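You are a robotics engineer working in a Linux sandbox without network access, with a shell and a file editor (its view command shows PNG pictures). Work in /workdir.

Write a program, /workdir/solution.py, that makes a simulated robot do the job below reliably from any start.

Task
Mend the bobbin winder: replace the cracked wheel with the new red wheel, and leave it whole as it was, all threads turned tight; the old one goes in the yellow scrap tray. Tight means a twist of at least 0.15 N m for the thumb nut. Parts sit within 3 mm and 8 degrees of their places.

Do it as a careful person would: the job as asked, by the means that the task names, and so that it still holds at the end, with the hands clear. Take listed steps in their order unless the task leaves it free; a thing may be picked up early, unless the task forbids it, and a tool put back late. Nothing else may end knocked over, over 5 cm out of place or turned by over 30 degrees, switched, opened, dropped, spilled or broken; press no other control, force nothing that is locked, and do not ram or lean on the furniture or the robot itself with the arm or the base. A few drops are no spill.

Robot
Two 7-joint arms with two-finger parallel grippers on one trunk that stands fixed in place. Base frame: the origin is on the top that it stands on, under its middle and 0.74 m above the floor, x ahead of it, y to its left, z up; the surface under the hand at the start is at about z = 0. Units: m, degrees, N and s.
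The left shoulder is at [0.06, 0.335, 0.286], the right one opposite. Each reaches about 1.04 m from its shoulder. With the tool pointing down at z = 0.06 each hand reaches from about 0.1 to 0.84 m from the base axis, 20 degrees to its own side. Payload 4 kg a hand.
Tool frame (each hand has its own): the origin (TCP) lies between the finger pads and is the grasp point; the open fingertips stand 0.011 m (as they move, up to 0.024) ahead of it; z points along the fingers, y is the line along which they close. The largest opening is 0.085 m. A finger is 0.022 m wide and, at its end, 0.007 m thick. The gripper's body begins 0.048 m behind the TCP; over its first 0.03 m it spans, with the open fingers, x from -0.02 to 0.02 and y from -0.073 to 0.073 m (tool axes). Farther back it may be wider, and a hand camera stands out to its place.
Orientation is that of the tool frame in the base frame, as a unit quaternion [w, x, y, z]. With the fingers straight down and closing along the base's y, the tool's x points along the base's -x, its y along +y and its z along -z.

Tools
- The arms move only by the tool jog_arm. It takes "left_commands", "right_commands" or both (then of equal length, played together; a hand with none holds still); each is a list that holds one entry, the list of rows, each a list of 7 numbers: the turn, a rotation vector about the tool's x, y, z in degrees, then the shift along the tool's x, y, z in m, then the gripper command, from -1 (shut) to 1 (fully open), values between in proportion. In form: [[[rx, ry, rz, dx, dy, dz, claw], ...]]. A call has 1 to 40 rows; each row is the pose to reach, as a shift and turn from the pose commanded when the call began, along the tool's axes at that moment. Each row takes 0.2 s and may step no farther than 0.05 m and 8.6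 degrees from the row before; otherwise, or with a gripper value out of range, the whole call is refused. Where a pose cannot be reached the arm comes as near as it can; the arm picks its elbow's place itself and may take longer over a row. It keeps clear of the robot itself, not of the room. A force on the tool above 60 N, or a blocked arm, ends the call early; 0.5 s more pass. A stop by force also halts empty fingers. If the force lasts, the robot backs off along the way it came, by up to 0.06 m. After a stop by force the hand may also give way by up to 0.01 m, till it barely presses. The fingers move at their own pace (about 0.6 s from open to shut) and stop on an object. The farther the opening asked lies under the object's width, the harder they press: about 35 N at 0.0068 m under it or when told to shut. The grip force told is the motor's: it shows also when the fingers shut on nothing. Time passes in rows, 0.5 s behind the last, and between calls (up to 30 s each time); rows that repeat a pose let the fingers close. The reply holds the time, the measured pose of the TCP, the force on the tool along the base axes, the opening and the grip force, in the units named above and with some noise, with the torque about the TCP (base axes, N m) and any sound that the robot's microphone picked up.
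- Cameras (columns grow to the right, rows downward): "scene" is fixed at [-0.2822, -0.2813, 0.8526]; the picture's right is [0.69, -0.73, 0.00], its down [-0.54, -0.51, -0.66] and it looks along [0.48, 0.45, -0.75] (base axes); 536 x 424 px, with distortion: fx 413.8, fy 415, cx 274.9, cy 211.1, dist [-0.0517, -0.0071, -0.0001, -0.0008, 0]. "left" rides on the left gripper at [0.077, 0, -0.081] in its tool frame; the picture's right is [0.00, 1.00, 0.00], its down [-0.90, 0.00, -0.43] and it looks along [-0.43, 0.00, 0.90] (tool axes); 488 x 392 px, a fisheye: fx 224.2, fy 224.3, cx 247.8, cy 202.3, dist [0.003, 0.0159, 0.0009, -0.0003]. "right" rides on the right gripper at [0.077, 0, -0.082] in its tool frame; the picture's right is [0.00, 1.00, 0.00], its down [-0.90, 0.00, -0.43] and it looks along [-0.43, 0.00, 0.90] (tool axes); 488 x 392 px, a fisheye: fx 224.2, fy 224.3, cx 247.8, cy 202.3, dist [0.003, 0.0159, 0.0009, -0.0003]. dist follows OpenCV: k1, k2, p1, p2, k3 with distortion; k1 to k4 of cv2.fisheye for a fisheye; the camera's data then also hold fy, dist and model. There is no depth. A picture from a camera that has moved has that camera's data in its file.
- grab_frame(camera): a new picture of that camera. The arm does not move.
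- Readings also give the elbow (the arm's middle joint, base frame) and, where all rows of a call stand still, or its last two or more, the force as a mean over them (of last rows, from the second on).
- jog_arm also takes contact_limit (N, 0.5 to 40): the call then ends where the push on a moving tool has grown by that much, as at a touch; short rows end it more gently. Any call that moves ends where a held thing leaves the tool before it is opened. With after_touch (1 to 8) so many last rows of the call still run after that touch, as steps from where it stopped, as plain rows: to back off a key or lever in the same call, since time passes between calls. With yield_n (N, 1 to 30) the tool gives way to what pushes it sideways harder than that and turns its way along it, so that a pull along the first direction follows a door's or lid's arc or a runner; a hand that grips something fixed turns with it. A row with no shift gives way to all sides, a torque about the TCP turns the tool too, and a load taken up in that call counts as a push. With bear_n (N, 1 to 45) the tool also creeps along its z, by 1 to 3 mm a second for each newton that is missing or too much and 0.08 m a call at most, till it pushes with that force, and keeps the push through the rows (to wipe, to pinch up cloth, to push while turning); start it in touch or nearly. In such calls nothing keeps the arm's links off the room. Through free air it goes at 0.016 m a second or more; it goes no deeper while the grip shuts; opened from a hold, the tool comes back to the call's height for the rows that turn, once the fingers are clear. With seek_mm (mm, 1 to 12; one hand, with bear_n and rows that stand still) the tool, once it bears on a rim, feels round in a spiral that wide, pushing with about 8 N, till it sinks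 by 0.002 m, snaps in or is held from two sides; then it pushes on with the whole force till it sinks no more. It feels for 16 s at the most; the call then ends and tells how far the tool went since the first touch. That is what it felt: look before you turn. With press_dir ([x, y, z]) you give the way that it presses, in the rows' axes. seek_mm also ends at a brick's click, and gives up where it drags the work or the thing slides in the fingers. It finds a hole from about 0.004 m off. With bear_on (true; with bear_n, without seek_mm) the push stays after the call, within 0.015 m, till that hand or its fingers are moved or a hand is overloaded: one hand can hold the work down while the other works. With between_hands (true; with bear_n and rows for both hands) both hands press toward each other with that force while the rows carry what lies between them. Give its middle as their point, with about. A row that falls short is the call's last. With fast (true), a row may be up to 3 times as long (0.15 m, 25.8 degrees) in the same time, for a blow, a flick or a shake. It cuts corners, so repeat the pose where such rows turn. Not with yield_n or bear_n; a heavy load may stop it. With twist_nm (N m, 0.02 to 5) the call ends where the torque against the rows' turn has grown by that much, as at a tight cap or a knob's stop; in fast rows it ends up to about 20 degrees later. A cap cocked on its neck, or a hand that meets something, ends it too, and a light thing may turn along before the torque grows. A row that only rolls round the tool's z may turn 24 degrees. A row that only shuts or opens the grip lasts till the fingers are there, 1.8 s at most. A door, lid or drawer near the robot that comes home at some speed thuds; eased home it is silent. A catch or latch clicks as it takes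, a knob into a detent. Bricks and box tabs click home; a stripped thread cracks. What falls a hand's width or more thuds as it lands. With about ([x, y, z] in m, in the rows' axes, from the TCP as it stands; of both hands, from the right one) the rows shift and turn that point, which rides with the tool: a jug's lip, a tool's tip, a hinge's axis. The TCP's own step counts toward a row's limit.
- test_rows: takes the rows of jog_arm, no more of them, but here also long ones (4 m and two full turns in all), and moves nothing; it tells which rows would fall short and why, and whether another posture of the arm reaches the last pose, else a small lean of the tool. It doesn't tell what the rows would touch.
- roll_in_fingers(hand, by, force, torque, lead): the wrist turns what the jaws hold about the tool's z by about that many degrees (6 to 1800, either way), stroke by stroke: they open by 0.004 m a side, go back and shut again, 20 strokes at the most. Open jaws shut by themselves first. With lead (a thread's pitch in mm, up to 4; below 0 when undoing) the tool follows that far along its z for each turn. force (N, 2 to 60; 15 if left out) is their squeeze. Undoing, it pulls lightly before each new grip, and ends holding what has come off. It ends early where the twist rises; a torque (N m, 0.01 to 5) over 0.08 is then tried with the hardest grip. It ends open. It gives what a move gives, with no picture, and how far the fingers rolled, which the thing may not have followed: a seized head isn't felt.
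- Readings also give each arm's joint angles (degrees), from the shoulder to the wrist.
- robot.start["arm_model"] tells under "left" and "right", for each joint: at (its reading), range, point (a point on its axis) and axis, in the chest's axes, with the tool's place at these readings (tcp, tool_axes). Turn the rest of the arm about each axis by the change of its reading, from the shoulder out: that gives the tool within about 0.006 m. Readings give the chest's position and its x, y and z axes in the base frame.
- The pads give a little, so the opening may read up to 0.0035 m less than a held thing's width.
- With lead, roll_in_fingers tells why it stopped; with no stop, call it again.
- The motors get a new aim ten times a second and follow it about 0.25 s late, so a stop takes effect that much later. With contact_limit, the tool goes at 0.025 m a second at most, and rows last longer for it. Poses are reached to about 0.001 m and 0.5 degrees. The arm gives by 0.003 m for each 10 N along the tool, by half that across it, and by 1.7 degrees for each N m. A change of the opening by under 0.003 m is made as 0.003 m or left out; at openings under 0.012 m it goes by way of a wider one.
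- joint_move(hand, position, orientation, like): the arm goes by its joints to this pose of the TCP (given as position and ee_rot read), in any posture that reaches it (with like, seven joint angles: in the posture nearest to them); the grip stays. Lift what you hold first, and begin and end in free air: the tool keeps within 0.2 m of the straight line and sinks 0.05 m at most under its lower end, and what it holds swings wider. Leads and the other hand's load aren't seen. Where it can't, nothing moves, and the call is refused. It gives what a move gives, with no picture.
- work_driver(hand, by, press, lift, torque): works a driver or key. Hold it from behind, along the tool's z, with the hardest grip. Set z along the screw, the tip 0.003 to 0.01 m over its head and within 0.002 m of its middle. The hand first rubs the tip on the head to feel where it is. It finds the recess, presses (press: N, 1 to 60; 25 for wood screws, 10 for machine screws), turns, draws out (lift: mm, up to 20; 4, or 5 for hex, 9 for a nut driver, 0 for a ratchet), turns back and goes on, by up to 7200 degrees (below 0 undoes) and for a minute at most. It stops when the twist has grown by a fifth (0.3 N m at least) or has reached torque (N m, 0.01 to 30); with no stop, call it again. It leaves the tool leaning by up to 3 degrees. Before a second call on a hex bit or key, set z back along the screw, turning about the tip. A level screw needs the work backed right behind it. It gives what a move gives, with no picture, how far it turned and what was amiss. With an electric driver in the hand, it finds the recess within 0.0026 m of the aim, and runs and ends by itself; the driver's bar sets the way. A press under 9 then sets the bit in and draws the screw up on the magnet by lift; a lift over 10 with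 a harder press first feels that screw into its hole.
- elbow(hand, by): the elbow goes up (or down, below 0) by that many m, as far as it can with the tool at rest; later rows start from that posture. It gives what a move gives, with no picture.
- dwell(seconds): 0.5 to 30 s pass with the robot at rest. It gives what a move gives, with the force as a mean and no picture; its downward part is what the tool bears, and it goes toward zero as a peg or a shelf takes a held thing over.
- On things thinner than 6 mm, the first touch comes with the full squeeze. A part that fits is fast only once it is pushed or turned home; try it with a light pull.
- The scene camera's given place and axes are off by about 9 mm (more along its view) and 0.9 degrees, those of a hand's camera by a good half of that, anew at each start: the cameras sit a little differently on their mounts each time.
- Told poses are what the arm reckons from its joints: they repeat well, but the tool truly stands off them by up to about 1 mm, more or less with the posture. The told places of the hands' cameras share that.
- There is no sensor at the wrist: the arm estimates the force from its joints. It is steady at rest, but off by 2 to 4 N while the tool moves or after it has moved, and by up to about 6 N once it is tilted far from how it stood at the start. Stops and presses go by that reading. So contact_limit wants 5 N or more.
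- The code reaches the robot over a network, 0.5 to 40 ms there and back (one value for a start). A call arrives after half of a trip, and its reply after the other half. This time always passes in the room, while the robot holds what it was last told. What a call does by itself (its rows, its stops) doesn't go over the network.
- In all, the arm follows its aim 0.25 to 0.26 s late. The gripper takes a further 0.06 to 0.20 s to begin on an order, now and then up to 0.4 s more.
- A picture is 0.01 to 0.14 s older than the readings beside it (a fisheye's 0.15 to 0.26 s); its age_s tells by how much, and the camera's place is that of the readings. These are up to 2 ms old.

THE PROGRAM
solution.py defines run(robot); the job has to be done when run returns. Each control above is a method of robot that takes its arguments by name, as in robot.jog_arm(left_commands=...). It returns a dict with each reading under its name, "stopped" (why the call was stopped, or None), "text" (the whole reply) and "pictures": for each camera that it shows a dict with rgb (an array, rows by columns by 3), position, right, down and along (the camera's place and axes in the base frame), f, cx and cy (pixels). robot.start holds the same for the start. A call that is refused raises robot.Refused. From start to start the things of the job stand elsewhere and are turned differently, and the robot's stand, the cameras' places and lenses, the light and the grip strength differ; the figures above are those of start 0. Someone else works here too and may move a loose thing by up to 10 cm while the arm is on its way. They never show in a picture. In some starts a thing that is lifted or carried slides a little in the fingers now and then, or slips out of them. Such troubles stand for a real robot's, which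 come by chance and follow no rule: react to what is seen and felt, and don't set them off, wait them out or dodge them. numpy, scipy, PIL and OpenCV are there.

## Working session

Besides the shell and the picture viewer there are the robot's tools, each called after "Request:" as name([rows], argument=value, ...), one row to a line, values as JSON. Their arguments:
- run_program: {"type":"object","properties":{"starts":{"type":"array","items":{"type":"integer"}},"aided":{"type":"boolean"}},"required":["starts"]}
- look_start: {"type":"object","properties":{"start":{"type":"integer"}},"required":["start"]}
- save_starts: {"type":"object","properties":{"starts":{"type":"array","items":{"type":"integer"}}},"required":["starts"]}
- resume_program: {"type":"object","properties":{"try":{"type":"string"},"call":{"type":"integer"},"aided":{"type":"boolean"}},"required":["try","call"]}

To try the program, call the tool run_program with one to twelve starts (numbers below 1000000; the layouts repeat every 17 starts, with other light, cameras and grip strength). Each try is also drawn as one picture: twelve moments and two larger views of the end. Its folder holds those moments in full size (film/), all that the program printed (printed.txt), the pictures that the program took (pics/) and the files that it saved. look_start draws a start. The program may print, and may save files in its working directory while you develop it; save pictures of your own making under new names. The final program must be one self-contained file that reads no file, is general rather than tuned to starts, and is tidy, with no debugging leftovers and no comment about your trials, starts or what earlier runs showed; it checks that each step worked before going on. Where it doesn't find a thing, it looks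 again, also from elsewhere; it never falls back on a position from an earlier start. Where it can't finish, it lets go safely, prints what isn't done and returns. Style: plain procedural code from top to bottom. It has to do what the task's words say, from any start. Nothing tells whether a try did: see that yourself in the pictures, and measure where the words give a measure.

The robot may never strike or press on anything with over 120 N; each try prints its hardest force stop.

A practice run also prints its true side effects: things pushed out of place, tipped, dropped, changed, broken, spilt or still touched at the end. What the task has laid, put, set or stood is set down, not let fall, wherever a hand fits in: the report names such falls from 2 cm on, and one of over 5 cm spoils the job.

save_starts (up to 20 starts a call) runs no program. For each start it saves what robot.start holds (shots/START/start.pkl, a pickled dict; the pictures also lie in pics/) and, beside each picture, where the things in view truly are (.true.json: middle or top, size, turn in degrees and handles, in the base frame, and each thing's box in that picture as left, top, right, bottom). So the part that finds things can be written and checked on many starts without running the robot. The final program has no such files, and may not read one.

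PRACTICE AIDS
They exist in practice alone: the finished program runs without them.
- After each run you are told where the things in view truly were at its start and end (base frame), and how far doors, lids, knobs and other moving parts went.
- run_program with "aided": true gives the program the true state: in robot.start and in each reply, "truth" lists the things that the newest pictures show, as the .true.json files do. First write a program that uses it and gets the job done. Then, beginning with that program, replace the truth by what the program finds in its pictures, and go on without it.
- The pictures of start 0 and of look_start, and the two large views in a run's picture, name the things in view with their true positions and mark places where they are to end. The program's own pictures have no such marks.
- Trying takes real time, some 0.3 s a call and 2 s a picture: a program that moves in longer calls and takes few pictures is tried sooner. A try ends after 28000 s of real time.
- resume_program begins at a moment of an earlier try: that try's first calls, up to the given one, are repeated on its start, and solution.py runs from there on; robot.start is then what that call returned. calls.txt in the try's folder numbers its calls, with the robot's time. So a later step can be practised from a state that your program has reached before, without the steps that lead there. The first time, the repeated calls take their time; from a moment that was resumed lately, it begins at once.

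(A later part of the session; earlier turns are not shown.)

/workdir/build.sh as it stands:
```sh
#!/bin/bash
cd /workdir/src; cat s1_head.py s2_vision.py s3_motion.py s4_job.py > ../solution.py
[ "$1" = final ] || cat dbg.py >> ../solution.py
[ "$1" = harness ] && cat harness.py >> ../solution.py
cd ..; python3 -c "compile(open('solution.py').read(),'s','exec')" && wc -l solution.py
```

```bash
cd /workdir && sed -n 420,790p src/s4_job.py
```

```text
def park(job, arm, taker):
    load = arm.load
    poses, costs = parking_poses(job, arm, load, taker)
    pose = approach(job, arm, poses, costs, PARTS[load.name].width + 0.016, CARRY_LIFT + load.droop, least=0.008)
    if pose is None:
        raise Setback(f"there is no room to set the {load.name} down")
    set_down(job, arm, pose, 0, 0.014)
    job.reserved.pop(load.name, None)
    if load.askew:
        job.lost.add(load.name)


def fetch(job, name):
    """Get a part level into the working hand, by way of a handier spot if it lies awkwardly."""
    for _ in range(7):
        arm = job.active
        if arm.load and arm is job.worker and not arm.load.pitch and not arm.load.askew:
            return
        if arm.load:
            park(job, arm, job.worker)
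        elif not take(job, name, [(job.worker, [0]), (job.worker, ALL_PITCHES), (job.helper, ALL_PITCHES)]):
            break
    raise Setback(f"the {name} could not be brought within reach")


# ---------------------------------------------------------------- the thumb nuts

STROKE = 150
THREAD_TURN = 360 * THREAD_LENGTH / THREAD_PITCH


def stroke_middle(job, arm, pose):
    """The yaw about which the hand can swing a whole stroke at a nut."""
    balls, blocks = hand_balls(arm, 0.038), obstacles(job)
    outward = pose[3] - wrist_turn(arm, pose)
    sweeps = [grid(*pose[:3, None], outward + offset + np.linspace(-0.5, 0.5, 11) * (STROKE + 10), [0])
              for offset in (0, -20, 20, -40, 40, -60, 60)]
    sweeps.sort(key=lambda sweep: -min(0.025, clearance(sweep, balls[balls[:, 3] > 0.02], blocks).min()))
    for sweep in sweeps:
        if robot_agrees(arm, [sweep[0], sweep[-1]]):
            return sweep[5, 3]
    raise Setback("there is no room to turn a thumb nut")


def nut_pose(job, name, yaw, unscrewed):
    """The grip on a nut that is so many degrees up its thread."""
    lift = THREAD_PITCH * np.clip(unscrewed, 0, THREAD_TURN) / 360
    return raised(grip_poses(job.seats[name], PARTS[name].width, [yaw], [0])[0], lift)


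def regrip(job, arm, pose):
    """Open round a nut and swing to the pose."""
    here = pose_of(*arm.aim)
    centred = np.array([*pose[:3], here[3], 0])
    poses = np.vstack([path(arm, [here, centred], 0.003), path(arm, [centred, pose], turn=16)])
    if follow(job, arm, poses, 0.036):
        raise Setback("the hand was blocked at a thumb nut")


def stroke(job, arm, name, middle, way, unscrewed, **options):
    """Turn a nut by one stroke, up (way 1) or down (-1). Tells how far, and if it was stopped."""
    start = nut_pose(job, name, middle - way * STROKE / 2, unscrewed)
    end = nut_pose(job, name, middle + way * STROKE / 2, unscrewed + way * STROKE)
    regrip(job, arm, start)
    stopped = follow(job, arm, np.vstack([start, path(arm, [start, end], turn=16)]), 0, free=False, **options)
    if abs(arm.width - PARTS[name].width) > 0.004:
        raise astray(job, name, "is not on its stud")
    return abs(wrap(measured(arm)[3] - start[3])), stopped


def lifts_off(job, arm):
    """Pull lightly at the nut in the fingers."""
    here = measured(arm)
    feel(job, arm, here, raised(here, 0.011), 7)
    return arm.position[2] > here[2] + 0.005


def unscrew(job, arm, name, pose):
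    """Undo a nut until it comes off its stud."""
    middle = stroke_middle(job, arm, pose)
    limit = job.threaded[name] + 2 * THREAD_TURN
    while job.threaded[name] < limit:
        job.threaded[name] += stroke(job, arm, name, middle, 1, job.threaded[name])[0]
        if job.threaded[name] > THREAD_TURN + STROKE / 2:
            resting = arm.position[2]
            if lifts_off(job, arm):
                hold(job, arm, name, job.seats[name] + [0, 0, THREAD_LENGTH + arm.position[2] - resting, 0], 0)
                del job.threaded[name]
                return
    raise Stuck(f"the {name} does not come off")


def start_thread(job, arm, name):
    """Stand the nut in the hand on its stud and turn it until the thread holds it."""
    on_tip = job.seats[name] + [0, 0, THREAD_LENGTH, 0]
    pose = approach(job, arm, carrying(arm.load, [on_tip], ALL_YAWS, [0]), 0, PARTS[name].width, 0.003 + PIN_GAP)
    if pose is None:
        raise Setback(f"the {name}'s stud is out of reach")
    middle = stroke_middle(job, arm, pose)
    yaws = middle + np.linspace(0.5, -0.5, 20) * STROKE
    for attempt in range(3):
        move(job, arm, [raised(carrying(arm.load, [on_tip], yaws[:1], [0])[0], 0.003 + PIN_GAP)])
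        check_hold(arm)
        pose = carrying(arm.load, [on_tip], yaws[:1], [0])[0]
        move(job, arm, [raised(pose, 0.011)], step=0.015)
        feel(job, arm, raised(pose, 0.006), raised(pose, -0.005), 5, 0.001)
        if attempt or arm.position[2] > pose[2] + 0.0012:
            seek(job, arm, 5)
        follow(job, arm, carrying(arm.load, [load_place(arm)], yaws[1:], [0]), free=False, bear_n=4)
        if not lifts_off(job, arm):
            let_go(job, arm, 0.036, job.seats[name])
            job.threaded[name] = THREAD_TURN - STROKE
            job.seated.add(name)
            return
    park(job, arm, arm)
    raise Setback(f"the {name} did not take the thread")


def twist_reaches(job, arm, name, middle, torque):
    regrip(job, arm, nut_pose(job, name, middle + STROKE / 4, 0))
    reply = arm.robot.roll_in_fingers(hand=arm.name, by=60, force=25, torque=torque, lead=1000 * THREAD_PITCH)
    take_reading(arm, reply, 1)
    arm.opening = arm.width
    return "torque asked" in (reply["stopped"] or "")


def tighten(job, arm, name, middle):
    """If a nut has come down on the cover, draw it up hard. Tells whether it then is tight."""
    if not twist_reaches(job, arm, name, middle, 0.18):
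        return False
    twist_reaches(job, arm, name, middle, 0.32)
    return twist_reaches(job, arm, name, middle, 0.19)


def screw_down(job, arm, name):
    """Run a nut down its thread and tighten it."""
    if np.linalg.norm(arm.position - nut_pose(job, name, 0, job.threaded[name])[:3]) > 0.012:
        pose = approach_grip(job, arm, name, [0], 0.038)
        if pose is None:
            raise Setback(f"the {name} is out of reach")
        feel(job, arm, raised(pose, 0.008), raised(pose, 0.006), 8)
    middle = stroke_middle(job, arm, measured(arm))
    while job.threaded[name] > -THREAD_TURN / 2:
        turned, stopped = stroke(job, arm, name, middle, -1, job.threaded[name], twist_nm=0.2)
        job.threaded[name] -= turned
        nearly_down = job.threaded[name] < (2 * STROKE if stopped else -2 * STROKE)
        if nearly_down and tighten(job, arm, name, middle):
            job.threaded[name] = 0
            move(job, arm, [raised(measured(arm), SEAT_LIFT)], step=0.015)
            return
    raise Stuck(f"the {name} does not get tight")


# ---------------------------------------------------------------- the steps of the job

def seek(job, arm, force):
    """Let the part in the hand feel round for its pin."""
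    jog(arm, still_rows(arm, 2), 1, bear_n=force, seek_mm=3)
    check_load(job, arm)


def push_home(job, arm, pose, engages):
    """Lower a part onto its pin. Tells how far it stays over its seat."""
    move(job, arm, [raised(pose, engages + 0.006)], step=0.015)
    here = pose
    for attempt in range(3):
        start = at_height(here, min(arm.position[2], pose[2] + engages + 0.003))
        feel(job, arm, start, at_height(here, pose[2] - 0.004), 6, 0.002)
        if arm.position[2] > pose[2] + 0.002 and attempt < 2:
            before = arm.position[2]
            seek(job, arm, 7)
            if attempt and arm.position[2] > before - 0.001:
                break
        if arm.position[2] < pose[2] + 0.002:
            break
        here = measured(arm)
    return arm.position[2] - pose[2]


def put_on(job, arm, name):
    """Slide the part in the hand onto its pin and make sure that it sits."""
    thing, seat, lift = PARTS[name], job.seats[name], PARTS[name].engages + PIN_GAP
    if thing.turns:
        changes = np.array([0] if thing.length else [0, -60, 60, -120, 120, 180])
        yaws, costs = seat[3] - arm.load.turn + changes, abs(changes) / 10
    else:
        yaws, costs = seat[3] + np.array([0, 180]), 0
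    pose = approach(job, arm, carrying(arm.load, [seat], yaws, [0]), costs, thing.width, lift, least=-0.005)
    if pose is None:
        park(job, arm, arm)
        raise Setback(f"the seat of the {name} is out of reach")
    facing = pose[3] + arm.load.turn
    for twist in (0, 20, -20) if name == "crank" else (0, 0, 0):
        check_hold(arm)
        yaw = facing - arm.load.turn if thing.turns else pose[3]
        pose = carrying(arm.load, [seat], [yaw + twist], [0])[0]
        short = push_home(job, arm, pose, thing.engages)
        if short < min(0.006, thing.engages - 0.005):
            break
        feel(job, arm, measured(arm), at_height(measured(arm), pose[2] + thing.engages + 0.004), 16, 0.003)
        move(job, arm, [raised(pose, lift)], step=0.015)
    else:
        park(job, arm, arm)
        raise Setback(f"the {name} did not go onto its pin")
    if twist:
        back_and_centred = yaw + twist * np.array([*np.linspace(0.8, -0.4, 7), -0.2, 0])
        follow(job, arm, carrying(arm.load, [load_place(arm)], back_and_centred, [0]), free=False)
    let_go(job, arm, thing.width + 0.014, np.array([*seat[:3], facing]))
    move(job, arm, [raised(pose, SEAT_LIFT)], step=0.015)
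    place, margin = sight(look(arm), name, job.places[name], 0.006)
    off = apart(place, seat)
    if (margin > 0.1 and off > 0.0035) if short < 0.002 else (margin < 0 or off > 0.0015):
        raise astray(job, name, "does not sit right")
    job.seated.add(name)


def in_tray(job, name):
    return beside(job.places[name], blocks_of("tray", job.places["tray"])[:1])[0] < -0.01


def put_in_tray(job, arm):
    """Set the wheel in the hand down in the tray. Tells False if this hand cannot reach it."""
    load, planned = arm.load, job.places["tray"]
    places = placed(planned, grid([0, -0.012, 0.012, -0.022, 0.022], [0, -0.012, 0.012], [TRAY_FLOOR]))
    poses = carrying(load, places, ALL_YAWS, load.pitch + np.array([0, -7, 7, -14, 14, -21, 21]))
    poses[:, 2] += 0.017 * abs(np.sin(np.radians(poses[:, 4] - load.pitch)))
    room = clearance(poses, hand_balls(arm, 0.044), blocks_of("tray", planned)[1:])
    poses, room = poses[room > 0.004], room[room > 0.004]
    costs = abs(poses[:, 4] - load.pitch) / 10 - 200 * np.minimum(room, 0.014)
    pose = approach(job, arm, poses, costs, 0.044, 0.045, ["tray"], 0.008)
    if pose is None:
        return False
    find(job, arm, "tray")
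    pose[:2] += job.places["tray"][:2] - planned[:2]
    set_down(job, arm, pose, TRAY_FLOOR, 0.009)
    find(job, arm, "tray")
    if not in_tray(job, load.name):
        raise astray(job, load.name, "is not in the tray")
    return True


def take_off(job, name):
    fetch(job, name)
    park(job, job.worker, job.worker)


def scrap(job, name):
    """Bring a part to the tray; where one hand cannot, it sets the part down for the other."""
    for _ in range(6):
        arms = [job.worker, job.helper] if job.active is job.worker else [job.helper, job.worker]
        if "tray" in job.lost:
            hunt(job, "tray")
            job.lost.discard("tray")
        if not job.active.load and not take(job, name, [(arm, ALL_PITCHES) for arm in arms]):
            if in_tray(job, name):
                return
            break
        if job.active.load.askew:
            park(job, job.active, job.active)
            continue
        if put_in_tray(job, job.active):
            return
        taker = job.helper if job.active is job.worker else job.worker
        park(job, job.active, taker)
        job.taken += blocks_of(name, job.places[name])
        use(job, taker)
    raise Setback(f"neither hand can bring the {name} to the tray")


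def put_back(job, name):
    if name not in job.threaded:
        fetch(job, name)
        (start_thread if name in NUTS else put_on)(job, job.worker, name)
    if name in NUTS:
        screw_down(job, job.worker, name)


def get_ready(job):
    """Clear the idle hand away, learn where everything is, and keep room for what needs it."""
    for arm, yaw in ((job.helper, job.helper.home[3]), (job.worker, measured(job.worker)[3])):
        rise(job, arm, arm.home[2])
        move(job, arm, [np.array([*arm.home[:3], yaw, 0])])
    surveyor, views = job.worker, survey(job)
    spans = [apart(seat_of(job.places["winder"], name), surveyor.shoulder) for name in NUTS]
    if min(spans) < 0.25 or max(spans) > 0.71:
        job.worker, job.helper = job.helper, job.worker
        use(job, job.worker)
    calibrate(job)
    winder = job.places["winder"]
    job.seats = {name: seat_of(winder, name) for name in PARTS}
    job.seated = set(PARTS) - {"red wheel"}
    job.places.update({name: job.seats[name] for name in job.seated})
    for view in views:
        view.position, view.axes = remounted(*view.told, surveyor.mount)
    if "leaflet" in job.places:
        job.places["leaflet"] = locate(views, LEAFLET, job.places["leaflet"], (0.03, 0.03, 0, 4), 0.008)[0]
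        job.taken = [block(job.places["leaflet"], 0, 0.3, 0.215, 0.2, 0, 0)]
    job.bare = map_bare_table(views)
    for name in ("tray", "red wheel"):
        job.places[name], margin = search_table(job, views, name, winder, 0.45)
        if margin <= 0:
            hunt(job, name)
    if np.isinf(lean_needed(job, job.worker, job.places["tray"][None], [0, 16, -16])[0]):
        reserve(job, "cracked wheel", job.helper)
    reserve(job, "cover", job.worker)


STEPS = [
    ("find the winder, the red wheel and the tray", get_ready, ()),
    *[(f"take off the {name}", take_off, (name,)) for name in ("bobbin", "crank", *NUTS, "cover")],
    ("put the cracked wheel in the tray", scrap, ("cracked wheel",)),
    *[(f"fit the {name}", put_back, (name,)) for name in ("red wheel", "cover", *NUTS, "crank", "bobbin")]]


def free_hand(job, arm):
    """After a setback, open fingers that have shut on nothing and lift the arm off the work."""
    if not arm.load and not arm.opening:
        grip(job, arm, min(WIDE_OPEN, arm.width + 0.012))
    raise_elbow(job, arm)
    rise(job, arm, 0.12)


def persist(job, step, arguments):
    """Do a step, and after a setback take it up again from how things then are."""
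    for job.setbacks in range(10):
        try:
            if job.setbacks:
                free_hand(job, job.active)
            return step(job, *arguments)
        except (Setback, job.active.robot.Refused) as setback:
            print(f"Setback: {setback}.")
            trouble = setback
    raise Stuck(str(trouble))


def clear_hands(job):
    """Set down whatever is still held and take the hand away from the work."""
    arm = job.active
    for action in (lambda: free_hand(job, arm),
                   lambda: arm.load and park(job, arm, job.worker),
                   lambda: go_home(job, arm)):
        try:
            action()
        except (Setback, arm.robot.Refused) as trouble:
            print(f"While clearing the hands: {trouble}")


def run(robot):
    worker, helper = sorted((make_arm(robot, name) for name in SHOULDERS), key=lambda arm: abs(arm.position[1]))
    outward, ahead = np.sign(helper.shoulder[1]), bearing(worker.position - worker.shoulder)
    helper.home = np.array([0.315, 0.585 * outward, 0.4, 45 * outward, 0])
    worker.home = np.array([*(worker.shoulder[:2] + 0.5 * heading(ahead)), HIGH, ahead, 0])
    job = SimpleNamespace(
        worker=worker, helper=helper, active=worker, places={}, seats={}, seated=set(), lost=set(), tilts={},
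        turns={name: thing.grip for name, thing in PARTS.items()}, threaded={name: 0 for name in NUTS},
        taken=[], reserved={}, bare=None, setbacks=0, chance=np.random.default_rng(0))
    for index, (_, step, arguments) in enumerate(STEPS):
        try:
            persist(job, step, arguments)
        except Stuck as trouble:
            clear_hands(job)
            print(f"Stopped because {trouble}. Not done: " + "; ".join(what for what, _, _ in STEPS[index:]) + ".")
            return
    clear_hands(job)
    print("The winder is mended and the cracked wheel is in the tray.")
```

```bash
cd /workdir && cat src/s2_vision.py && cat src/dbg.py src/harness.py
```

```text
# ---------------------------------------------------------------- plane geometry

def wrap(angle):
    return (angle + 180) % 360 - 180


def heading(angle):
    return np.stack([np.cos(np.radians(angle)), np.sin(np.radians(angle))], -1)


def bearing(vector):
    return np.degrees(np.arctan2(vector[..., 1], vector[..., 0]))


def apart(a, b):
    return float(np.hypot(a[0] - b[0], a[1] - b[1]))


def placed(places, points):
    """Points given in a thing's own frame, in the base frame, for one place or a list of them."""
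    x, y, z, yaw = np.moveaxis(np.asarray(places)[..., None, :4], -1, 0)
    c, s = np.cos(np.radians(yaw)), np.sin(np.radians(yaw))
    u, v, w = np.asarray(points, x.dtype).T
    return np.stack([x + c * u - s * v, y + s * u + c * v, z + w], -1)


def grid(*ticks):
    return np.stack(np.meshgrid(*ticks, indexing="ij"), -1).reshape(-1, len(ticks))


def batches(rows, size=2000):
    return np.array_split(rows, len(rows) // size + 1)


# ---------------------------------------------------------------- what the things look like

WOOD, RED, TEAL, YELLOW, PALE, GREY, DARK = range(7)


def circle(radius, z, count=16, at=(0, 0)):
    """Rows of point, outward normal and the widest probe that still fits the outline."""
    normals = heading(np.arange(count) * 360 / count)
    return np.array([[*(at + radius * n), z, *n, 0, 0.7 * radius] for n in normals])


def oblong(half_x, half_y, z, count_x, count_y):
    span = 0.5 * min(half_x, half_y)
    along = lambda half, count: (np.arange(count) + 0.5) * 2 * half / count - half
    return np.array(
        [[x, s * half_y, z, 0, s, 0, span] for x in along(half_x, count_x) for s in (-1, 1)]
        + [[s * half_x, y, z, s, 0, 0, span] for y in along(half_y, count_y) for s in (-1, 1)])


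def template(edges, colours, feet=()):
    """Edges and feet are (outline, weight), at the top and at the bottom of a wall; they show where
    the wall or the face beside it is turned to the camera. Colours are (outline, colour, weight)."""
    outlines = [(rows, weight, 1) for rows, weight in edges] + [(rows, weight, -1) for rows, weight in feet]
    rows = np.vstack([rows for rows, _, _ in outlines])
    return SimpleNamespace(
        points=rows[:, :3], walls=rows[:, 3:6], across=rows[:, 3:6], spans=rows[:, 6],
        faces=np.vstack([np.tile([0, 0, up], (len(r), 1)) for r, _, up in outlines]),
        weights=np.concatenate([np.full(len(r), weight / len(r)) for r, weight, _ in outlines]),
        colours=colours, radius=np.hypot(rows[:, 0], rows[:, 1]).max())


def disc(radius, height, bore, chamfer=0.0, colours=(), rings=()):
    edges = [(circle(radius - chamfer, height, 24), 2), (circle(bore, height, 12), 1), *rings]
    return template(edges, colours, feet=[(circle(radius, 0, 24), 1)])


def with_colours(shape, colours, seen):
    return SimpleNamespace(**{**vars(shape), "colours": [*shape.colours, *colours], "seen": seen})


def tipped(radius, height, colour, tilt, edges=(), feet=()):
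    """A disc, maybe with further outlines, tipped about the y axis through its middle onto z = 0."""
    shape = template([(circle(radius, height / 2, 20), 1), *edges], [], [(circle(radius, -height / 2, 20), 1), *feet])
    turn = Rotation.from_euler("y", tilt, degrees=True).apply
    middle = np.array([0, 0, -turn(shape.points)[:, 2].min()])
    colours = [(turn(circle(0.6 * radius, 0, 8)[:, :3]) + middle, colour, 0.3),
               (circle(1.3 * radius + 0.008, 0), WOOD, 0.2)]
    return SimpleNamespace(**{
        **vars(shape), "tilt": tilt, "seen": 0.8, "points": turn(shape.points) + middle, "colours": colours,
        "walls": turn(shape.walls), "faces": turn(shape.faces), "across": turn(shape.walls + shape.faces) / 2 ** 0.5})


def leaning(rows, foot):
    """Rows drawn on a flat sheet, stood up at 60 degrees on its edge y = -foot."""
    tilt = Rotation.from_euler("x", 60, degrees=True)
    points = tilt.apply(rows[:, :3] + [0, foot, 0])
    return np.column_stack([points, tilt.apply(rows[:, 3:6]), rows[:, 6]])


HANDLE_AT = (0, -0.0145)
COVER_HOLES = [(-0.09, 0.0038), (-0.029, 0.006), (0.016, 0.0125), (0.043, 0.0045), (0.09, 0.0038)]

BOBBIN = disc(0.0102, 0.011, 0.003)
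NUT = disc(0.0132, 0.0145, 0.0024, 0.001)
OLD_WHEEL = disc(0.017, 0.012, 0.003, 0, [(circle(0.014, 0.012), DARK, 0.2)], [(circle(0.011, 0.012), 2)])
NEW_WHEEL = disc(0.017, 0.012, 0.003, 0, [(circle(0.014, 0.012), RED, 0.6)], [(circle(0.011, 0.012), 2)])
CRANK = template(
    [(circle(0.022, 0.0095, 32), 3), (circle(0.0047, 0.031, 12, HANDLE_AT), 0.7)],
    [(circle(0.015, 0.01), DARK, 0.3), (circle(0.003, 0.031, 6, HANDLE_AT), YELLOW, 0.15)],
    feet=[(circle(0.022, 0, 32), 3)])
COLLAR = template([(circle(0.008, 0.0145), 1)], [])
BOBBIN_TIPPED = [tipped(0.0102, 0.011, RED, 90)]
NUT_TIPPED = [tipped(0.013, 0.0105, GREY, 90, feet=[(circle(0.008, -0.0092), 1)])]
OLD_WHEEL_TIPPED = [tipped(0.017, 0.012, DARK, 90)]
NEW_WHEEL_TIPPED = [tipped(0.017, 0.012, RED, 90)]
CRANK_TIPPED = [tipped(0.022, 0.01, DARK, tilt, edges=[(circle(0.0047, 0.026, 8, (x, 0)), 0.3)])
                for tilt, x in ((95, 0.0145), (144, -0.0145))]
COVER = template(
    [(oblong(0.104, 0.022, 0.009, 24, 4), 3)]
    + [(circle(radius, 0.009, 12, (u, 0)), 0.7) for u, radius in COVER_HOLES],
    [(oblong(0.099, 0.017, 0.009, 12, 0), PALE, 0.3)])
WINDER = template(
    [(oblong(0.110, 0.035, 0.012, 8, 0), 1), (oblong(0.104, 0.022, 0.043, 8, 0), 1),
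     (circle(0.022, 0.053, 12, (-0.029, 0)), 1.5), (circle(0.0125, 0.043, 8, (0.016, 0)), 0.5)],
    [(oblong(0.105, 0.029, 0.012, 8, 0), TEAL, 0.5), (oblong(0.105, 0.029, 0.012, 8, 0), WOOD, -0.4),
     (oblong(0.1, 0.015, 0.043, 8, 0), PALE, 0.4), (oblong(0.15, 0.065, 0, 6, 2), WOOD, 0.5),
     (circle(0.011, 0.056, 6, (-0.029, 0)), DARK, 0.2)])
TRAY = template(
    [(oblong(0.055, 0.045, 0.025, 6, 5), 1)],
    [(oblong(0.048, 0.038, 0.02, 4, 3), YELLOW, 0.7), (oblong(0.068, 0.058, 0.02, 4, 3), YELLOW, -0.7)])
LEAFLET = template(
    [(leaning(oblong(0.21, 0.148, 0, 10, 7), 0.148), 1)],
    [(leaning(oblong(0.195, 0.133, 0, 8, 6), 0.148), PALE, 0.7),
     (leaning(oblong(0.23, 0.168, 0, 8, 6), 0.148), PALE, -0.7)])


# ---------------------------------------------------------------- finding things in pictures

def ramp(value, low, high):
    return np.clip((value - low) / (high - low), 0, 1)


def project(view, points):
    """Fisheye pixel columns and rows of base-frame points."""
    rays = (points - view.position).astype(np.float32) @ view.axes.astype(np.float32)
    x, y, z = np.moveaxis(rays, -1, 0)
    side = np.sqrt(x * x + y * y) + np.float32(1e-9)
    angle = np.arctan2(side, z)
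    scale = angle * np.polyval(view.lens, angle * angle) / side
    return view.cx + view.fx * scale * x, view.cy + view.fy * scale * y


def sample(view, image, points, outside=0.0):
    columns, rows = project(view, points)
    return cv2.remap(image, columns, rows, cv2.INTER_LINEAR, borderValue=(outside,) * 4)


def remounted(position, axes, mount):
    """A camera's place and axes, corrected by a shift and a turn in its own frame."""
    return position + axes @ mount[:3], axes @ Rotation.from_rotvec(mount[3:]).as_matrix()


def make_view(picture, mount):
    """A hand camera's picture with its pose and maps of the colours, told apart from the wood's."""
    told = (np.array(picture["position"]),
            np.column_stack([picture["right"], picture["down"], picture["along"]]))
    view = SimpleNamespace(
        told=told, lens=np.float32([*picture["dist"][::-1], 1]), fx=float(picture["f"]),
        fy=float(picture["fy"]), cx=float(picture["cx"]), cy=float(picture["cy"]))
    view.position, view.axes = remounted(*told, mount)
    rgb = cv2.GaussianBlur(np.float32(picture["rgb"]), (0, 0), 0.7)
    view.shades = np.log(rgb + 25)
    red, green, blue = np.moveaxis(np.log(rgb + 12), -1, 0)
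    tints = np.dstack([red - green, green - blue, green])
    ticks = np.linspace(-0.2, 0.2, 25)
    below = sample(view, tints, (grid(ticks, ticks, [0]) + [*view.position[:2], 0])[None])[0]
    woody = np.all((below > [0.08, 0.28, 4.1]) & (below < [0.6, 1.1, 5.6]), axis=1)
    wood = np.median(below[woody], axis=0) if woody.sum() > 20 else [0.25, 0.45, 4.8]
    redder, yellower, lighter = np.moveaxis(tints - np.float32(wood), -1, 0)
    view.colours = {
        WOOD: ramp(abs(redder), 0.18, 0.1) * ramp(abs(yellower - 0.04), 0.26, 0.17)
        * ramp(lighter, -1.3, -1.0),
        RED: ramp(redder, 0.15, 0.35),
        TEAL: ramp(redder, -0.22, -0.35),
        YELLOW: ramp(yellower, 0.12, 0.3),
        PALE: ramp(yellower, -0.1, -0.2) * ramp(lighter, -0.6, -0.3),
        GREY: ramp(yellower, -0.1, -0.22) * ramp(lighter, -1.1, -0.8),
        DARK: ramp(lighter, -0.4, -0.9)}
    return view


def rate(view, shape, places, slack):
    """How well the picture shows the thing at each of the places, give or take the slack."""
    pixel = np.linalg.norm(view.position - places[:, :3].mean(axis=0)) / view.fx
    probes = shape.across * np.minimum(max(0.6 * slack, pixel), shape.spans)[:, None]
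    inner, outer = placed(places, shape.points - probes), placed(places, shape.points + probes)
    step = sample(view, view.shades, inner, np.nan) - sample(view, view.shades, outer, np.nan)
    contrast = np.nan_to_num(np.sqrt(np.einsum("ijk,ijk->ij", step, step)))
    (c, s), (x, y, z) = heading(places[:, 3]).T, (view.position - places[:, :3]).T
    camera = np.column_stack([c * x + s * y, c * y - s * x, z])
    facing = lambda normals: camera @ normals.T > np.sum(shape.points * normals, axis=1)
    weights = shape.weights * (facing(shape.walls) | facing(shape.faces))
    score = (weights * contrast / (contrast + 0.3)).sum(axis=1) / weights.sum(axis=1)
    for rows, colour, weight in shape.colours:
        score += weight * sample(view, view.colours[colour], placed(places, rows[:, :3])).mean(axis=1)
    return score


def rate_all(views, shape, places, slack):
    """The mean over the two pictures that show the thing best."""
    scores = [[rate(view, shape, batch, slack) for view in views] for batch in batches(np.float32(places))]
    return np.sort(np.hstack(scores), axis=0)[-2:].mean(axis=0)


def locate(views, shape, guess, reach, step, allowed=lambda places: np.full(len(places), True)):
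    """The best allowed place within reach (x, y, z, yaw) of the guess, and its score.

    The best few places of a grid, `step` apart, each climb uphill in ever finer steps.
    """
    guess, reach = np.array(guess, float), np.array(reach, float)
    steps = np.array([step, step, step, np.degrees(step / shape.radius)]) * (reach > 0)
    counts = [int(np.ceil(r / s)) if s else 0 for r, s in zip(reach, steps)]
    places = guess + grid(*[np.linspace(-r, r, 2 * n + 1) for r, n in zip(reach, counts)])
    places = np.vstack([batch[allowed(batch)] for batch in batches(places)])
    if not len(places):
        return guess, 0.0
    places = places[np.argsort(-rate_all(views, shape, places, step))[:3000]]
    best = []
    while len(places) and len(best) < 24:
        best.append(places[0])
        places = places[np.any(abs(places - places[0]) > 1.5 * steps, axis=1)]
    best, moves = np.array(best), grid(*[(0, -1, 1) if s else (0,) for s in steps])
    for shrink in np.repeat(0.5 ** np.arange(1, 6), 2):
        nearby = best[:, None] + moves * steps * shrink
        scores = rate_all(views, shape, nearby.reshape(-1, 4), step * shrink).reshape(len(best), -1)
        scores -= np.any(abs(nearby - guess) > reach + steps, axis=-1)
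        scores -= ~allowed(nearby.reshape(-1, 4)).reshape(scores.shape)
        keep = np.argsort(-scores.max(axis=1))[:max(3, len(best) * 3 // 4)]
        best = nearby[keep, scores[keep].argmax(axis=1)]
    return best[0], float(scores.max())


def best_of(sightings):
    return max(sightings, key=lambda sighting: sighting[1])




# ================= development logging (not part of the final program)
import time as _time, pickle as _pickle, traceback as _tb
_LOG = open('log.txt', 'w'); _T = SimpleNamespace(t=0.0, t0=_time.time(), truth=[], calls=0, job=None, pic=0, recs=[])
def _log(*a): print('%6.1f' % _T.t, *a, file=_LOG, flush=True)
def _f(p, k=4): return None if p is None else [round(float(x), k if i < 3 else 1) for i, x in enumerate(p)]
_NAMES = {'bobbin': 'orange bobbin', 'crank': 'crank wheel', 'first nut': 'thumb nut', 'second nut': 'thumb nut', 'cover': 'winder cover', 'tray': 'yellow scrap tray'}
def _true(name, near):
    c = [t for t in _T.truth if t['name'] == _NAMES.get(name, name)]
    if not c: return ''
    t = min(c, key=lambda t: apart(t['centre'], near))
    return 'TRUE %s z%s yaw %s tilt %s d=%s' % (t["centre"][:2], t["foot_top_z"], t["yaw"], t["tilt"], [round(1000 * float(near[i] - t["centre"][i]), 1) for i in (0, 1)])
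class _Spy:
    def __init__(s, r): s.r = r; s.start = r.start; s.Refused = r.Refused
    def __getattr__(s, n):
        def call(**k):
            t0 = _time.time()
            try: r = getattr(s.r, n)(**k)
            except s.Refused as e:
                _log('REFUSED', n, e, {a: b for a, b in k.items()}); raise
            _T.calls += 1; _T.t = r.get('time_s', _T.t)
            if n == 'grab_frame':
                _T.truth = [t for t in r.get('truth', []) if 'centre' in t] + [dict(t, name=t['name'], old=1) for t in _T.truth if not any(u['name'] == t['name'] for u in r.get('truth', []))]; _T.pic = _T.calls; _log('  pic', _T.calls, k['camera'])
                _T.recs.append(dict(call=_T.calls, camera=k['camera'], truth=_T.truth, pic={a: b for a, b in r['pictures'][k['camera']].items() if a != 'rgb'}))
            elif n == 'test_rows':
                if 'every row' not in r['text']: _log('  test:', r['text'].replace('\n', ' ')[:170])
            else:
                h = k.get('hand') or ('left' if 'left_commands' in k else 'right')
                w, x, y, z = r[h + '_ee_rot']; rows = k.get(h + '_commands', [[]])[0]
                extra = [l for l in r['text'].split('\n') if not l.startswith(('left_', 'right_', 'chest', 'time_s', 'stopped', 'mean force')) and 'elbow' not in l]
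                _log('  #%d' % _T.calls, h[0], n[:3], len(rows), {a: b for a, b in k.items() if 'commands' not in a and a != 'hand'} or '', _f(pose_of(r[h + '_position'], Rotation.from_quat([x, y, z, w]))), 'w', r[h + '_gripper_width'], r[h + '_finger_force'], 'F', r[h + '_wrist_force'], 'el', _f(r[h + '_elbow'], 2), ('STOP ' + r['stopped'][:130]) if r['stopped'] else '', ' | '.join(extra)[:260])
            return r
        return call
def _wrap(name, say):
    f = globals()[name]
    def g(*a, **k):
        t0 = _time.process_time()
        try: r = f(*a, **k)
        except (Setback, Stuck) as e:
            if not getattr(e, 'said', 0): _log('!!', type(e).__name__, e, 'in', name); e.said = 1
            raise
        m = say(r, *a, **k)
        if m: _log(name, m, 'cpu %.1f' % (_time.process_time() - t0) if _time.process_time() - t0 > 1 else '')
        return r
    globals()[name] = g
def _note(kind, name, **k):
    if _T.recs:
        arms = [a for a in (_T.job.worker, _T.job.helper) if a.name == _T.recs[-1]['camera']]
        _T.recs[-1].setdefault('uses', []).append(dict(kind=kind, name=name, mount=arms[0].mount, position=arms[0].position, quat=arms[0].rotation.as_quat(), places=dict(_T.job.places), **k))
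_wrap('survey', lambda r, job: {n: _f(p) for n, p in job.places.items()})
_wrap('fit_mount', lambda r, *a: (np.round(r[0][:3] * 1000, 1), np.round(np.degrees(r[0][3:]), 2), _f(r[1]), round(r[1][3], 2)))
_wrap('search_table', lambda r, job, views, name, around, reach, tipped=None: _note('search_table', name, around=around, result=r, count=len(views), reach=reach) or (name, getattr(tipped, 'tilt', 0), _f(r[0]), round(r[1], 2), _true(name, r[0])))
_wrap('search_heaps', lambda r, job, views, name, around, reach: (name, _f(r[0]), round(r[1], 2), _true(name, r[0])[-40:]))
_wrap('search_all', lambda r, job, views, name, around: _note('search_all', name, around=around, result=r, count=len(views)) or (name, r[2], _f(r[0]), round(r[1], 2), _true(name, r[0])))
_wrap('sight', lambda r, view, name, place, reach: _note('sight', name, around=place, result=r) or (name, _f(r[0]), round(r[1], 2), 'moved', np.round((r[0][:2] - place[:2]) * 1000, 1), _true(name, r[0])))
_wrap('approach', lambda r, job, arm, *a, **k: arm.name + ' ' + str(_f(r)))
_wrap('find_route', lambda r, job, arm, goal, *a: 'NONE to %s' % _f(goal) if r is None else len(r) > 1 and str([_f(c, 3) for c in r]))
_wrap('push_home', lambda r, job, arm, pose, e: 'short %.1f side %s' % (r * 1000, np.round((arm.position - pose[:3])[:2] * 1000, 1)))
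_wrap('stroke_middle', lambda r, job, arm, pose: 'rel %.0f' % wrap(r - pose[3] + wrist_turn(arm, pose)))
_wrap('lifts_off', lambda r, job, arm: '%s %s' % (r, job.threaded))
_wrap('twist_reaches', lambda r, job, arm, name, *a: (arm.robot.grab_frame(camera=arm.name) if _AIDED else 0, '%s %s %s' % (r, job.threaded, _true(name, job.seats[name])))[1])
for _n in ('pick', 'put_on', 'park', 'set_down', 'put_in_tray', 'start_thread', 'screw_down', 'unscrew', 'travel', 'move', 'follow', 'hunt', 'find', 'close_on', 'calibrate'): _wrap(_n, lambda *a, **k: None)
_check_hold = check_hold
def check_hold(arm):
    b, t = arm.load.offset.copy(), arm.load.turn
    _check_hold(arm); _note('hold', arm.load.name, before=b, turn=t, after=arm.load.offset)
    _log('check_hold', arm.load.name, np.round(b * 1000, 1), round(t, 1), '->', np.round(arm.load.offset * 1000, 1), round(arm.load.turn, 1), _true(arm.load.name, load_place(arm)))
_hold = hold
def hold(job, arm, name, place, pitch):
    _hold(job, arm, name, place, pitch)
    _log('hold', name, np.round(arm.load.offset * 1000, 1), 'pitch', pitch, '->', round(float(arm.load.pitch)), 'askew' * bool(arm.load.askew))
_persist = persist
def persist(job, step, arguments):
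    _T.job = job
    _log('=====', step.__name__, arguments, 'real %.0f' % (_time.time() - _T.t0))
    try: _persist(job, step, arguments)
    finally:
        _pickle.dump(_T.recs, open('recs.pkl', 'wb'))
    if step is get_ready:
        _log({n: _f(p) for n, p in job.places.items() if n not in job.seated}, 'reserved', {n: _f(b[0][:3]) for n, b in job.reserved.items()})
        np.save('bare.npy', job.bare.astype(np.float16))
_run = run
def run(robot):
    global _AIDED
    _AIDED = 'truth' in robot.start
    try: _run(_Spy(robot))
    except Exception:
        _log(_tb.format_exc()); print(_tb.format_exc()[-600:])
    _log('end real %.0f' % (_time.time() - _T.t0))


# ================= practice harness: drops parts on purpose to exercise the recovery (not part of the final program)
def _truth_of(job, name):
    arm = job.active
    arm.robot.grab_frame(camera=arm.name)
    return _true(name, job.places.get(name, np.zeros(4)))
def _drop(job, name, mode, rng):
    arm = job.worker
    fetch(job, name)
    thing, load = PARTS[name], arm.load
    if mode == 'route':
        seat = job.seats[name] if name != 'red wheel' or 'cover' not in job.seated else job.seats['bobbin']
        seat = seat + [0, 0, THREAD_LENGTH * (name in NUTS), 0]; lift = PIN_GAP + (0.003 if name in NUTS else thing.engages)
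        yaws = seat[3] - load.turn + np.array([0] if thing.turns else ALL_YAWS if name in NUTS else [0, 180])
        poses = ranked(job, arm, carrying(load, [seat], yaws, [0]), 0, thing.width, lift, least=-0.005)
        if not len(poses): raise Setback('harness: no pose')
        corners = find_route(job, arm, raised(poses[0], lift), arm.width, 300)
        if corners is None or not robot_agrees(arm, corners): raise Setback('harness: no route')
        poses = path(arm, [pose_of(*arm.aim), *corners], 0.022)
        near = [i for i in range(len(poses)) if beside(poses[i], blocks_of('winder', job.places['winder'])[:1])[0] < 0.015]
        i = max(0, rng.choice(near) - 1)
        follow(job, arm, poses[:max(0, i - 10)]); raise_elbow(job, arm)
        poses = poses[max(0, i - 10):i + 3]; rows = rows_for(arm, poses, 0)
        arm.opening = thing.width + 0.02
        for r in rows[-3:]: r[6] = 2 * arm.opening / WIDE_OPEN - 1
        jog(arm, rows, 0.4)
    else:
        load.pitch = rng.uniform(40, 50); load.droop = 0.025
        poses, costs = parking_poses(job, arm, load, arm)
        if approach(job, arm, poses, costs + rng.random(len(costs)), thing.width + 0.016, rng.uniform(0.03, 0.07), least=0.008) is None: raise Setback('harness: no spot')
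        arm.opening = thing.width + 0.02
        jog(arm, still_rows(arm, 3), 0.4)
    place = load_place(arm); place[2] = min(place[2], surface_under(place, obstacles(job)))
    job.places[name], arm.load = place, None
    job.lost.add(name); _log('DROPPED', name, mode, _f(load_place_last[0]) if 0 else _f(place), 'from z', round(arm.position[2], 3))
def _cycles(job):
    rng = np.random.default_rng(int(abs(job.places['winder'][0]) * 1e7)); out = []
    names = [n for n in _HARNESS['names']]
    for cycle in range(_HARNESS['cycles']):
        if not names: break
        name, mode = names[rng.integers(len(names))], _HARNESS['modes'][rng.integers(len(_HARNESS['modes']))]
        if name in ('cover', 'cracked wheel') and mode == 'tilt': mode = 'route'
        try:
            persist(job, _drop, (name, mode, rng))
            t0 = _T.t
            persist(job, take_off, (name,))
            tr = _truth_of(job, name)
            _log('RESULT', name, mode, 'setbacks', job.setbacks, 'took %.0f' % (_T.t - t0), tr)
            out.append('.' if ' tilt 0 ' in tr else 'f' if 'tilt 180' in tr else '?')
        except Stuck as e:
            _log('RESULT', name, mode, 'STUCK', e); out.append('X'); names = [n for n in names if n != name]
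            if job.active.load: break
            free_hand(job, job.active)
    print(''.join(out))
_HARNESS = dict(steps=4, cycles=9, names=['bobbin', 'crank', 'first nut', 'first nut', 'red wheel'], modes=['route', 'route', 'tilt'])
STEPS = STEPS[:_HARNESS['steps']] + [('harness', _cycles, ())]
```

```bash
cd /workdir && ls runs | tail -15; ls runs/022_start220 | head; cat runs/022_start220/printed.txt; sed -n 235,330p runs/022_start220/calls.txt | cut -c1-200
```

```text
021_start206
021_start84
021_start86
022_start216
022_start217
022_start218
022_start219
022_start220
022_start340
022_start342
022_start351
022_start356
022_start5004
022_start77777
022_start912345
calls.txt
film
film.png
pics
printed.txt
solution.py
Setback: the cover slipped out of the fingers.
Setback: the red wheel slipped out of the fingers.
Setback: the red wheel was not between the fingers.
Setback: the red wheel was not between the fingers.
Setback: the red wheel was not between the fingers.
Setback: the red wheel was not between the fingers.
Setback: the red wheel was not between the fingers.
Setback: the red wheel was not between the fingers.
Setback: the red wheel was not between the fingers.
Setback: the red wheel was not between the fingers.
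Setback: the red wheel was not between the fingers.
Stopped because the red wheel was not between the fingers. Not done: fit the red wheel; fit the cover; fit the first nut; fit the second nut; fit the crank; fit the bobbin.
235 462.4 s jog_arm
236 464.3 s jog_arm
237 464.3 s grab_frame
238 465.5 s jog_arm
239 467.4 s jog_arm
240 469.2 s jog_arm
241 470.5 s jog_arm
242 470.6 s test_rows
243 472.5 s jog_arm
244 474.1 s jog_arm
245 475.0 s jog_arm
246 475.9 s jog_arm
247 476.1 s test_rows
248 479.0 s jog_arm
249 481.0 s jog_arm
250 481.1 s grab_frame
251 481.2 s test_rows
252 483.1 s jog_arm
253 485.1 s jog_arm
254 485.1 s grab_frame
255 485.3 s test_rows
256 487.0 s jog_arm
257 487.0 s grab_frame
258 487.2 s test_rows
259 489.6 s jog_arm
260 490.7 s jog_arm
261 492.8 s jog_arm
262 494.0 s jog_arm
263 495.3 s jog_arm
264 496.9 s jog_arm
265 499.0 s jog_arm
266 499.1 s test_rows
267 502.4 s jog_arm
268 504.8 s jog_arm
269 505.9 s elbow
270 505.9 s grab_frame
271 506.1 s test_rows
272 508.4 s jog_arm
273 510.3 s jog_arm
274 512.2 s jog_arm
275 512.2 s grab_frame
276 512.4 s test_rows
277 514.7 s jog_arm
278 517.0 s jog_arm
279 517.0 s grab_frame
280 517.3 s test_rows
281 519.8 s jog_arm
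282 521.8 s jog_arm
283 522.9 s jog_arm
284 524.9 s jog_arm
285 526.1 s jog_arm
286 528.2 s jog_arm
287 528.4 s test_rows
288 531.5 s jog_arm
289 533.0 s jog_arm
290 533.0 s grab_frame
291 533.2 s test_rows
292 534.9 s jog_arm
293 536.8 s jog_arm
294 538.7 s jog_arm
295 538.7 s grab_frame
296 538.9 s test_rows
297 541.2 s jog_arm
298 543.5 s jog_arm
299 543.5 s grab_frame
300 543.8 s test_rows
301 546.3 s jog_arm
302 548.2 s jog_arm
303 549.3 s jog_arm
304 551.1 s jog_arm
305 552.3 s jog_arm
306 553.8 s jog_arm
307 555.5 s jog_arm
308 557.7 s jog_arm
309 557.8 s test_rows
310 560.5 s jog_arm
311 562.6 s jog_arm
312 563.8 s jog_arm
313 563.8 s grab_frame
314 564.0 s test_rows
315 565.3 s jog_arm
316 567.2 s jog_arm
317 569.1 s jog_arm
318 571.0 s jog_arm
319 571.0 s grab_frame
320 571.2 s test_rows
321 573.1 s jog_arm
322 575.0 s jog_arm
323 575.0 s grab_frame
324 575.3 s test_rows
325 578.2 s jog_arm
326 579.3 s jog_arm
327 581.2 s jog_arm
328 582.3 s jog_arm
329 584.5 s jog_arm
330 584.6 s test_rows
```

```bash
cd /workdir && cp solution.py final_v5.py && ./build.sh && cat lg.sh
```

```text
1563 solution.py
#!/bin/bash
# lg.sh run [from to] : summary, or all lines in a time span
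if [ -z "$2" ]; then grep -av '^ *[0-9.]* *#\|  pic \|find_route' runs/$1/log.txt; else awk -v a=$2 -v b=$3 '$1>=a && $1<=b' runs/$1/log.txt; fi | sed -E 's/np\.float64\(([^)]*)\)/\1/g; s/(left|right) joints allow a turn about the tool.s z of: /J/; s/; the commanded pose[^J]*//; s/stopped in row/row/; s/the force on the tool changed by as much as was asked/touch/; s/\((left|right) hand\)//' | cut -c1-${W:-230}
```

Request:
run_program(starts=[220], aided=true)

```text
start 220: the program ran to its end; ended at 1046 s after 580 calls; force stops 0; side effects: none; picture: runs/023_start220/film.png
truly, at the start (base frame, m): drive wheel middle [0.21, -0.231, 0.034], turned -45.0 degrees; red wheel middle [0.065, -0.193, 0.006], turned 80.0 degrees; winder cover middle [0.23, -0.252, 0.039], turned -45.0 degrees; crank wheel middle [0.21, -0.231, 0.06], turned -45.0 degrees; orange bobbin middle [0.261, -0.282, 0.05], turned -45.0 degrees; thumb nut middle [0.167, -0.188, 0.05], turned -45.0 degrees; thumb nut middle [0.294, -0.315, 0.05], turned -45.0 degrees; cracked wheel middle [0.242, -0.263, 0.02], turned -45.0 degrees; winder scrap top [0.311, -0.409, 0.004], turned -171.0 degrees; leaflet middle [0.349, -0.142, 0.133], turned -45.0 degrees; yellow scrap tray middle [0.311, -0.409, 0.013], turned -171.0 degrees
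truly, at the end (base frame, m): drive wheel middle [0.21, -0.231, 0.034], turned -45.0 degrees; winding spindle middle [0.261, -0.282, 0.035], turned -45.0 degrees; red wheel middle [0.242, -0.263, 0.02], turned 80.0 degrees; winder cover middle [0.23, -0.252, 0.038], turned -45.0 degrees; crank wheel middle [0.21, -0.232, 0.06], turned -45.0 degrees; orange bobbin middle [0.261, -0.282, 0.05], turned 16.0 degrees; thumb nut middle [0.167, -0.188, 0.05], turned 43.0 degrees; thumb nut middle [0.294, -0.315, 0.05], turned 21.0 degrees; cracked wheel middle [0.305, -0.408, 0.01], turned -75.0 degrees; winder scrap top [0.311, -0.409, 0.004], turned -171.0 degrees; leaflet middle [0.349, -0.142, 0.133], turned -45.0 degrees; yellow scrap tray middle [0.311, -0.409, 0.013], turned -171.0 degrees
Setback: the first nut slipped out of the fingers.
Setback: the first nut could not be brought within reach.
The winder is mended and the cracked wheel is in the tray.
```

```bash
cd /workdir && ./lg.sh 023_start220 | head -60; ls runs/023_start220
```

```text
   0.0 ===== get_ready () real 0
  17.5 survey {'winder': [0.2288, -0.2585, 0.0, -44.6], 'leaflet': [0.2789, -0.2098, 0.0, -43.7]} cpu 1.8
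  22.5 approach left [0.1932, -0.2234, 0.125, 45.4, 0.0] 
  23.9 approach left [0.2645, -0.2936, 0.125, 45.4, 0.0] 
  27.8 approach left [0.2288, -0.2585, 0.125, -44.6, 0.0] 
  31.7 approach left [0.2431, -0.2726, 0.125, -134.6, 0.0] 
  31.7 fit_mount (array([-4. , -1.7, -5.8]), array([ 0.03, -0.4 ,  0.23]), [0.2303, -0.2516, 0.0, -44.6], -44.62) 
  31.7 search_table ('tray', 0, [0.312, -0.4062, 0.0, 9.5], 0.52, 'TRUE [0.311, -0.409] z[0.0, 0.025] yaw -171.0 tilt 0 d=[1.0, 2.8]') 
  31.7 search_table ('red wheel', 0, [0.0646, -0.1928, 0.0, 0.0], 0.46, 'TRUE [0.065, -0.193] z[0.0, 0.012] yaw 80.0 tilt 0 d=[-0.4, 0.2]') 
  31.7 {'winder': [0.2303, -0.2516, 0.0, -44.6], 'leaflet': [0.2787, -0.2116, 0.0, -45.2], 'tray': [0.312, -0.4062, 0.0, 9.5], 'red wheel': [0.0646, -0.1928, 0.0, 0.0]} reserved {'cover': [0.0053, -0.1466, 210.3783]}
  31.7 ===== take_off ('bobbin',) real 37
  38.3 approach left [0.2609, -0.2818, 0.0707, -44.6, 0.0] 
  42.2 hold bobbin [ 0.   0.  26.7] pitch 0.0 -> 0 
  47.9 approach left [0.1853, -0.3565, 0.0267, -44.6, 0.0] 
  54.1 ===== take_off ('crank',) real 61
  60.8 approach left [0.2096, -0.2312, 0.0693, -134.6, 0.0] 
  65.7 hold crank [ 0.4  0.  25.2] pitch 0.0 -> 0 
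  68.3   test: left hand would fall short: row 2, 3 (row 2: the arm would meet the robot's body; short by 0.004 m and 0.0 degrees; no clear posture reaches the last pose from here; it d
  68.3   test: left hand would fall short: row 2, 3 (row 2: the arm would meet the robot's body; short by 0.005 m and 0.0 degrees; no clear posture reaches the last pose from here; it d
  79.5 approach left [0.1099, 0.0783, 0.0252, 15.4, 0.0] 
  85.3 ===== take_off ('first nut',) real 96
  94.9 approach left [0.1662, -0.1883, 0.0697, 285.4, 0.0] 
  99.3 stroke_middle rel 60 
 203.1 lifts_off True {'first nut': 2256.262975681299, 'second nut': 0} 
 203.1 hold first nut [-0.5 -0.  26.5] pitch 0 -> 0 
 210.0 approach left [0.1856, -0.3112, 0.0265, 405.4, 0.0] 
 216.1 ===== take_off ('second nut',) real 270
 221.9 approach left [0.2943, -0.3148, 0.0697, 285.4, 0.0] 
 225.9 stroke_middle rel 0 
 326.5 lifts_off True {'second nut': 2254.2929179045027} 
 326.5 hold second nut [ 0.2 -0.  27.3] pitch 0 -> 0 
 335.5 approach left [0.1404, -0.1164, 0.0273, 240.4, 0.0] 
 341.9 ===== take_off ('cover',) real 459
 346.0 approach left [0.2303, -0.2516, 0.0589, -44.6, 0.0] 
 350.7 hold cover [ 0.3  0.  24.7] pitch 0.0 -> 0 
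 360.2 approach left [0.0055, -0.1464, 0.0247, 225.4, 0.0] 
 366.3 ===== scrap ('cracked wheel',) real 491
 372.2 approach left [0.2417, -0.2628, 0.0399, -44.6, 0.0] 
 376.6 hold cracked wheel [-0.2  0.  25.8] pitch 0.0 -> 0 
 383.2 approach left [0.3105, -0.4004, 0.0332, 285.0, 14.0] 
 383.2 search_table ('tray', 0, [0.3058, -0.4068, 0.0, 9.8], 0.25, 'TRUE [0.311, -0.409] z[0.0, 0.025] yaw -171.0 tilt 0 d=[-5.2, 2.2]') 
 390.0 search_table ('tray', 0, [0.3137, -0.4079, 0.0, 10.0], 0.34, 'TRUE [0.311, -0.409] z[0.0, 0.025] yaw -171.0 tilt 0 d=[2.7, 1.1]') 
 390.0 ===== put_back ('red wheel',) real 524
 394.3 approach left [0.0646, -0.1928, 0.0259, 315.0, 0.0] 
 394.3 search_table ('red wheel', 0, [0.0655, -0.1925, 0.0, 0.0], 0.64, 'TRUE [0.065, -0.193] z[0.0, 0.012] yaw 80.0 tilt 0 d=[0.5, 0.5]') 
 398.3 hold red wheel [-0.4  0.  26. ] pitch 0.0 -> 0 
 404.1 approach left [0.2419, -0.2631, 0.04, -44.6, 0.0] 
 404.1 check_hold red wheel [-0.4  0.  26. ] 45 -> [-0.5  0.2 26. ] 45.0 TRUE [0.242, -0.263] z[0.038, 0.05] yaw 81.0 tilt 0 d=[-0.2, 0.3]
 408.1 push_home short 0.0 side [0.2 0. ] 
 410.6 sight ('red wheel', [0.2417, -0.263, 0.014, 0.4], 0.62, 'moved', array([ 0.1, -0.2]), 'TRUE [0.242, -0.263] z[0.014, 0.026] yaw 80.0 tilt 0 d=[-0.3, 0.0]') 
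 410.6 ===== put_back ('cover',) real 558
 415.1 approach left [0.0056, -0.1468, 0.0249, 225.0, 0.0] 
 415.1 search_table ('cover', 0, [0.0045, -0.1479, 0.0, -135.4], 0.52, 'TRUE [0.004, -0.147] z[0.0, 0.009] yaw -136.0 tilt 0 d=[0.5, -0.9]') 
 419.9 hold cover [-0.4 -0.  25.6] pitch 0.0 -> 0 
 425.8 approach left [0.2305, -0.2518, 0.0596, -44.6, 0.0] 
 425.8 check_hold cover [-0.4 -0.  25.6] 0 -> [-2.   0.5 25.6] 0.1 TRUE [0.229, -0.252] z[0.069, 0.079] yaw -45.0 tilt 0 d=[-0.5, 0.7]
 430.7 push_home short -0.2 side [-0. -1.] 
 433.3 sight ('cover', [0.2303, -0.2518, 0.034, -44.8], 0.47, 'moved', array([ 0. , -0.2]), 'TRUE [0.23, -0.252] z[0.034, 0.043] yaw -45.0 tilt 0 d=[0.3, 0.2]') 
 433.3 ===== put_back ('first nut',) real 597
 433.3   test: left hand would fall short: row 3 (row 3: the arm would meet the robot's body; short by 0.037 m and 0.0 degrees; no clear posture reaches the last pose from here; it does
bare.npy
calls.txt
film
film.png
log.txt
pics
printed.txt
recs.pkl
solution.py
```

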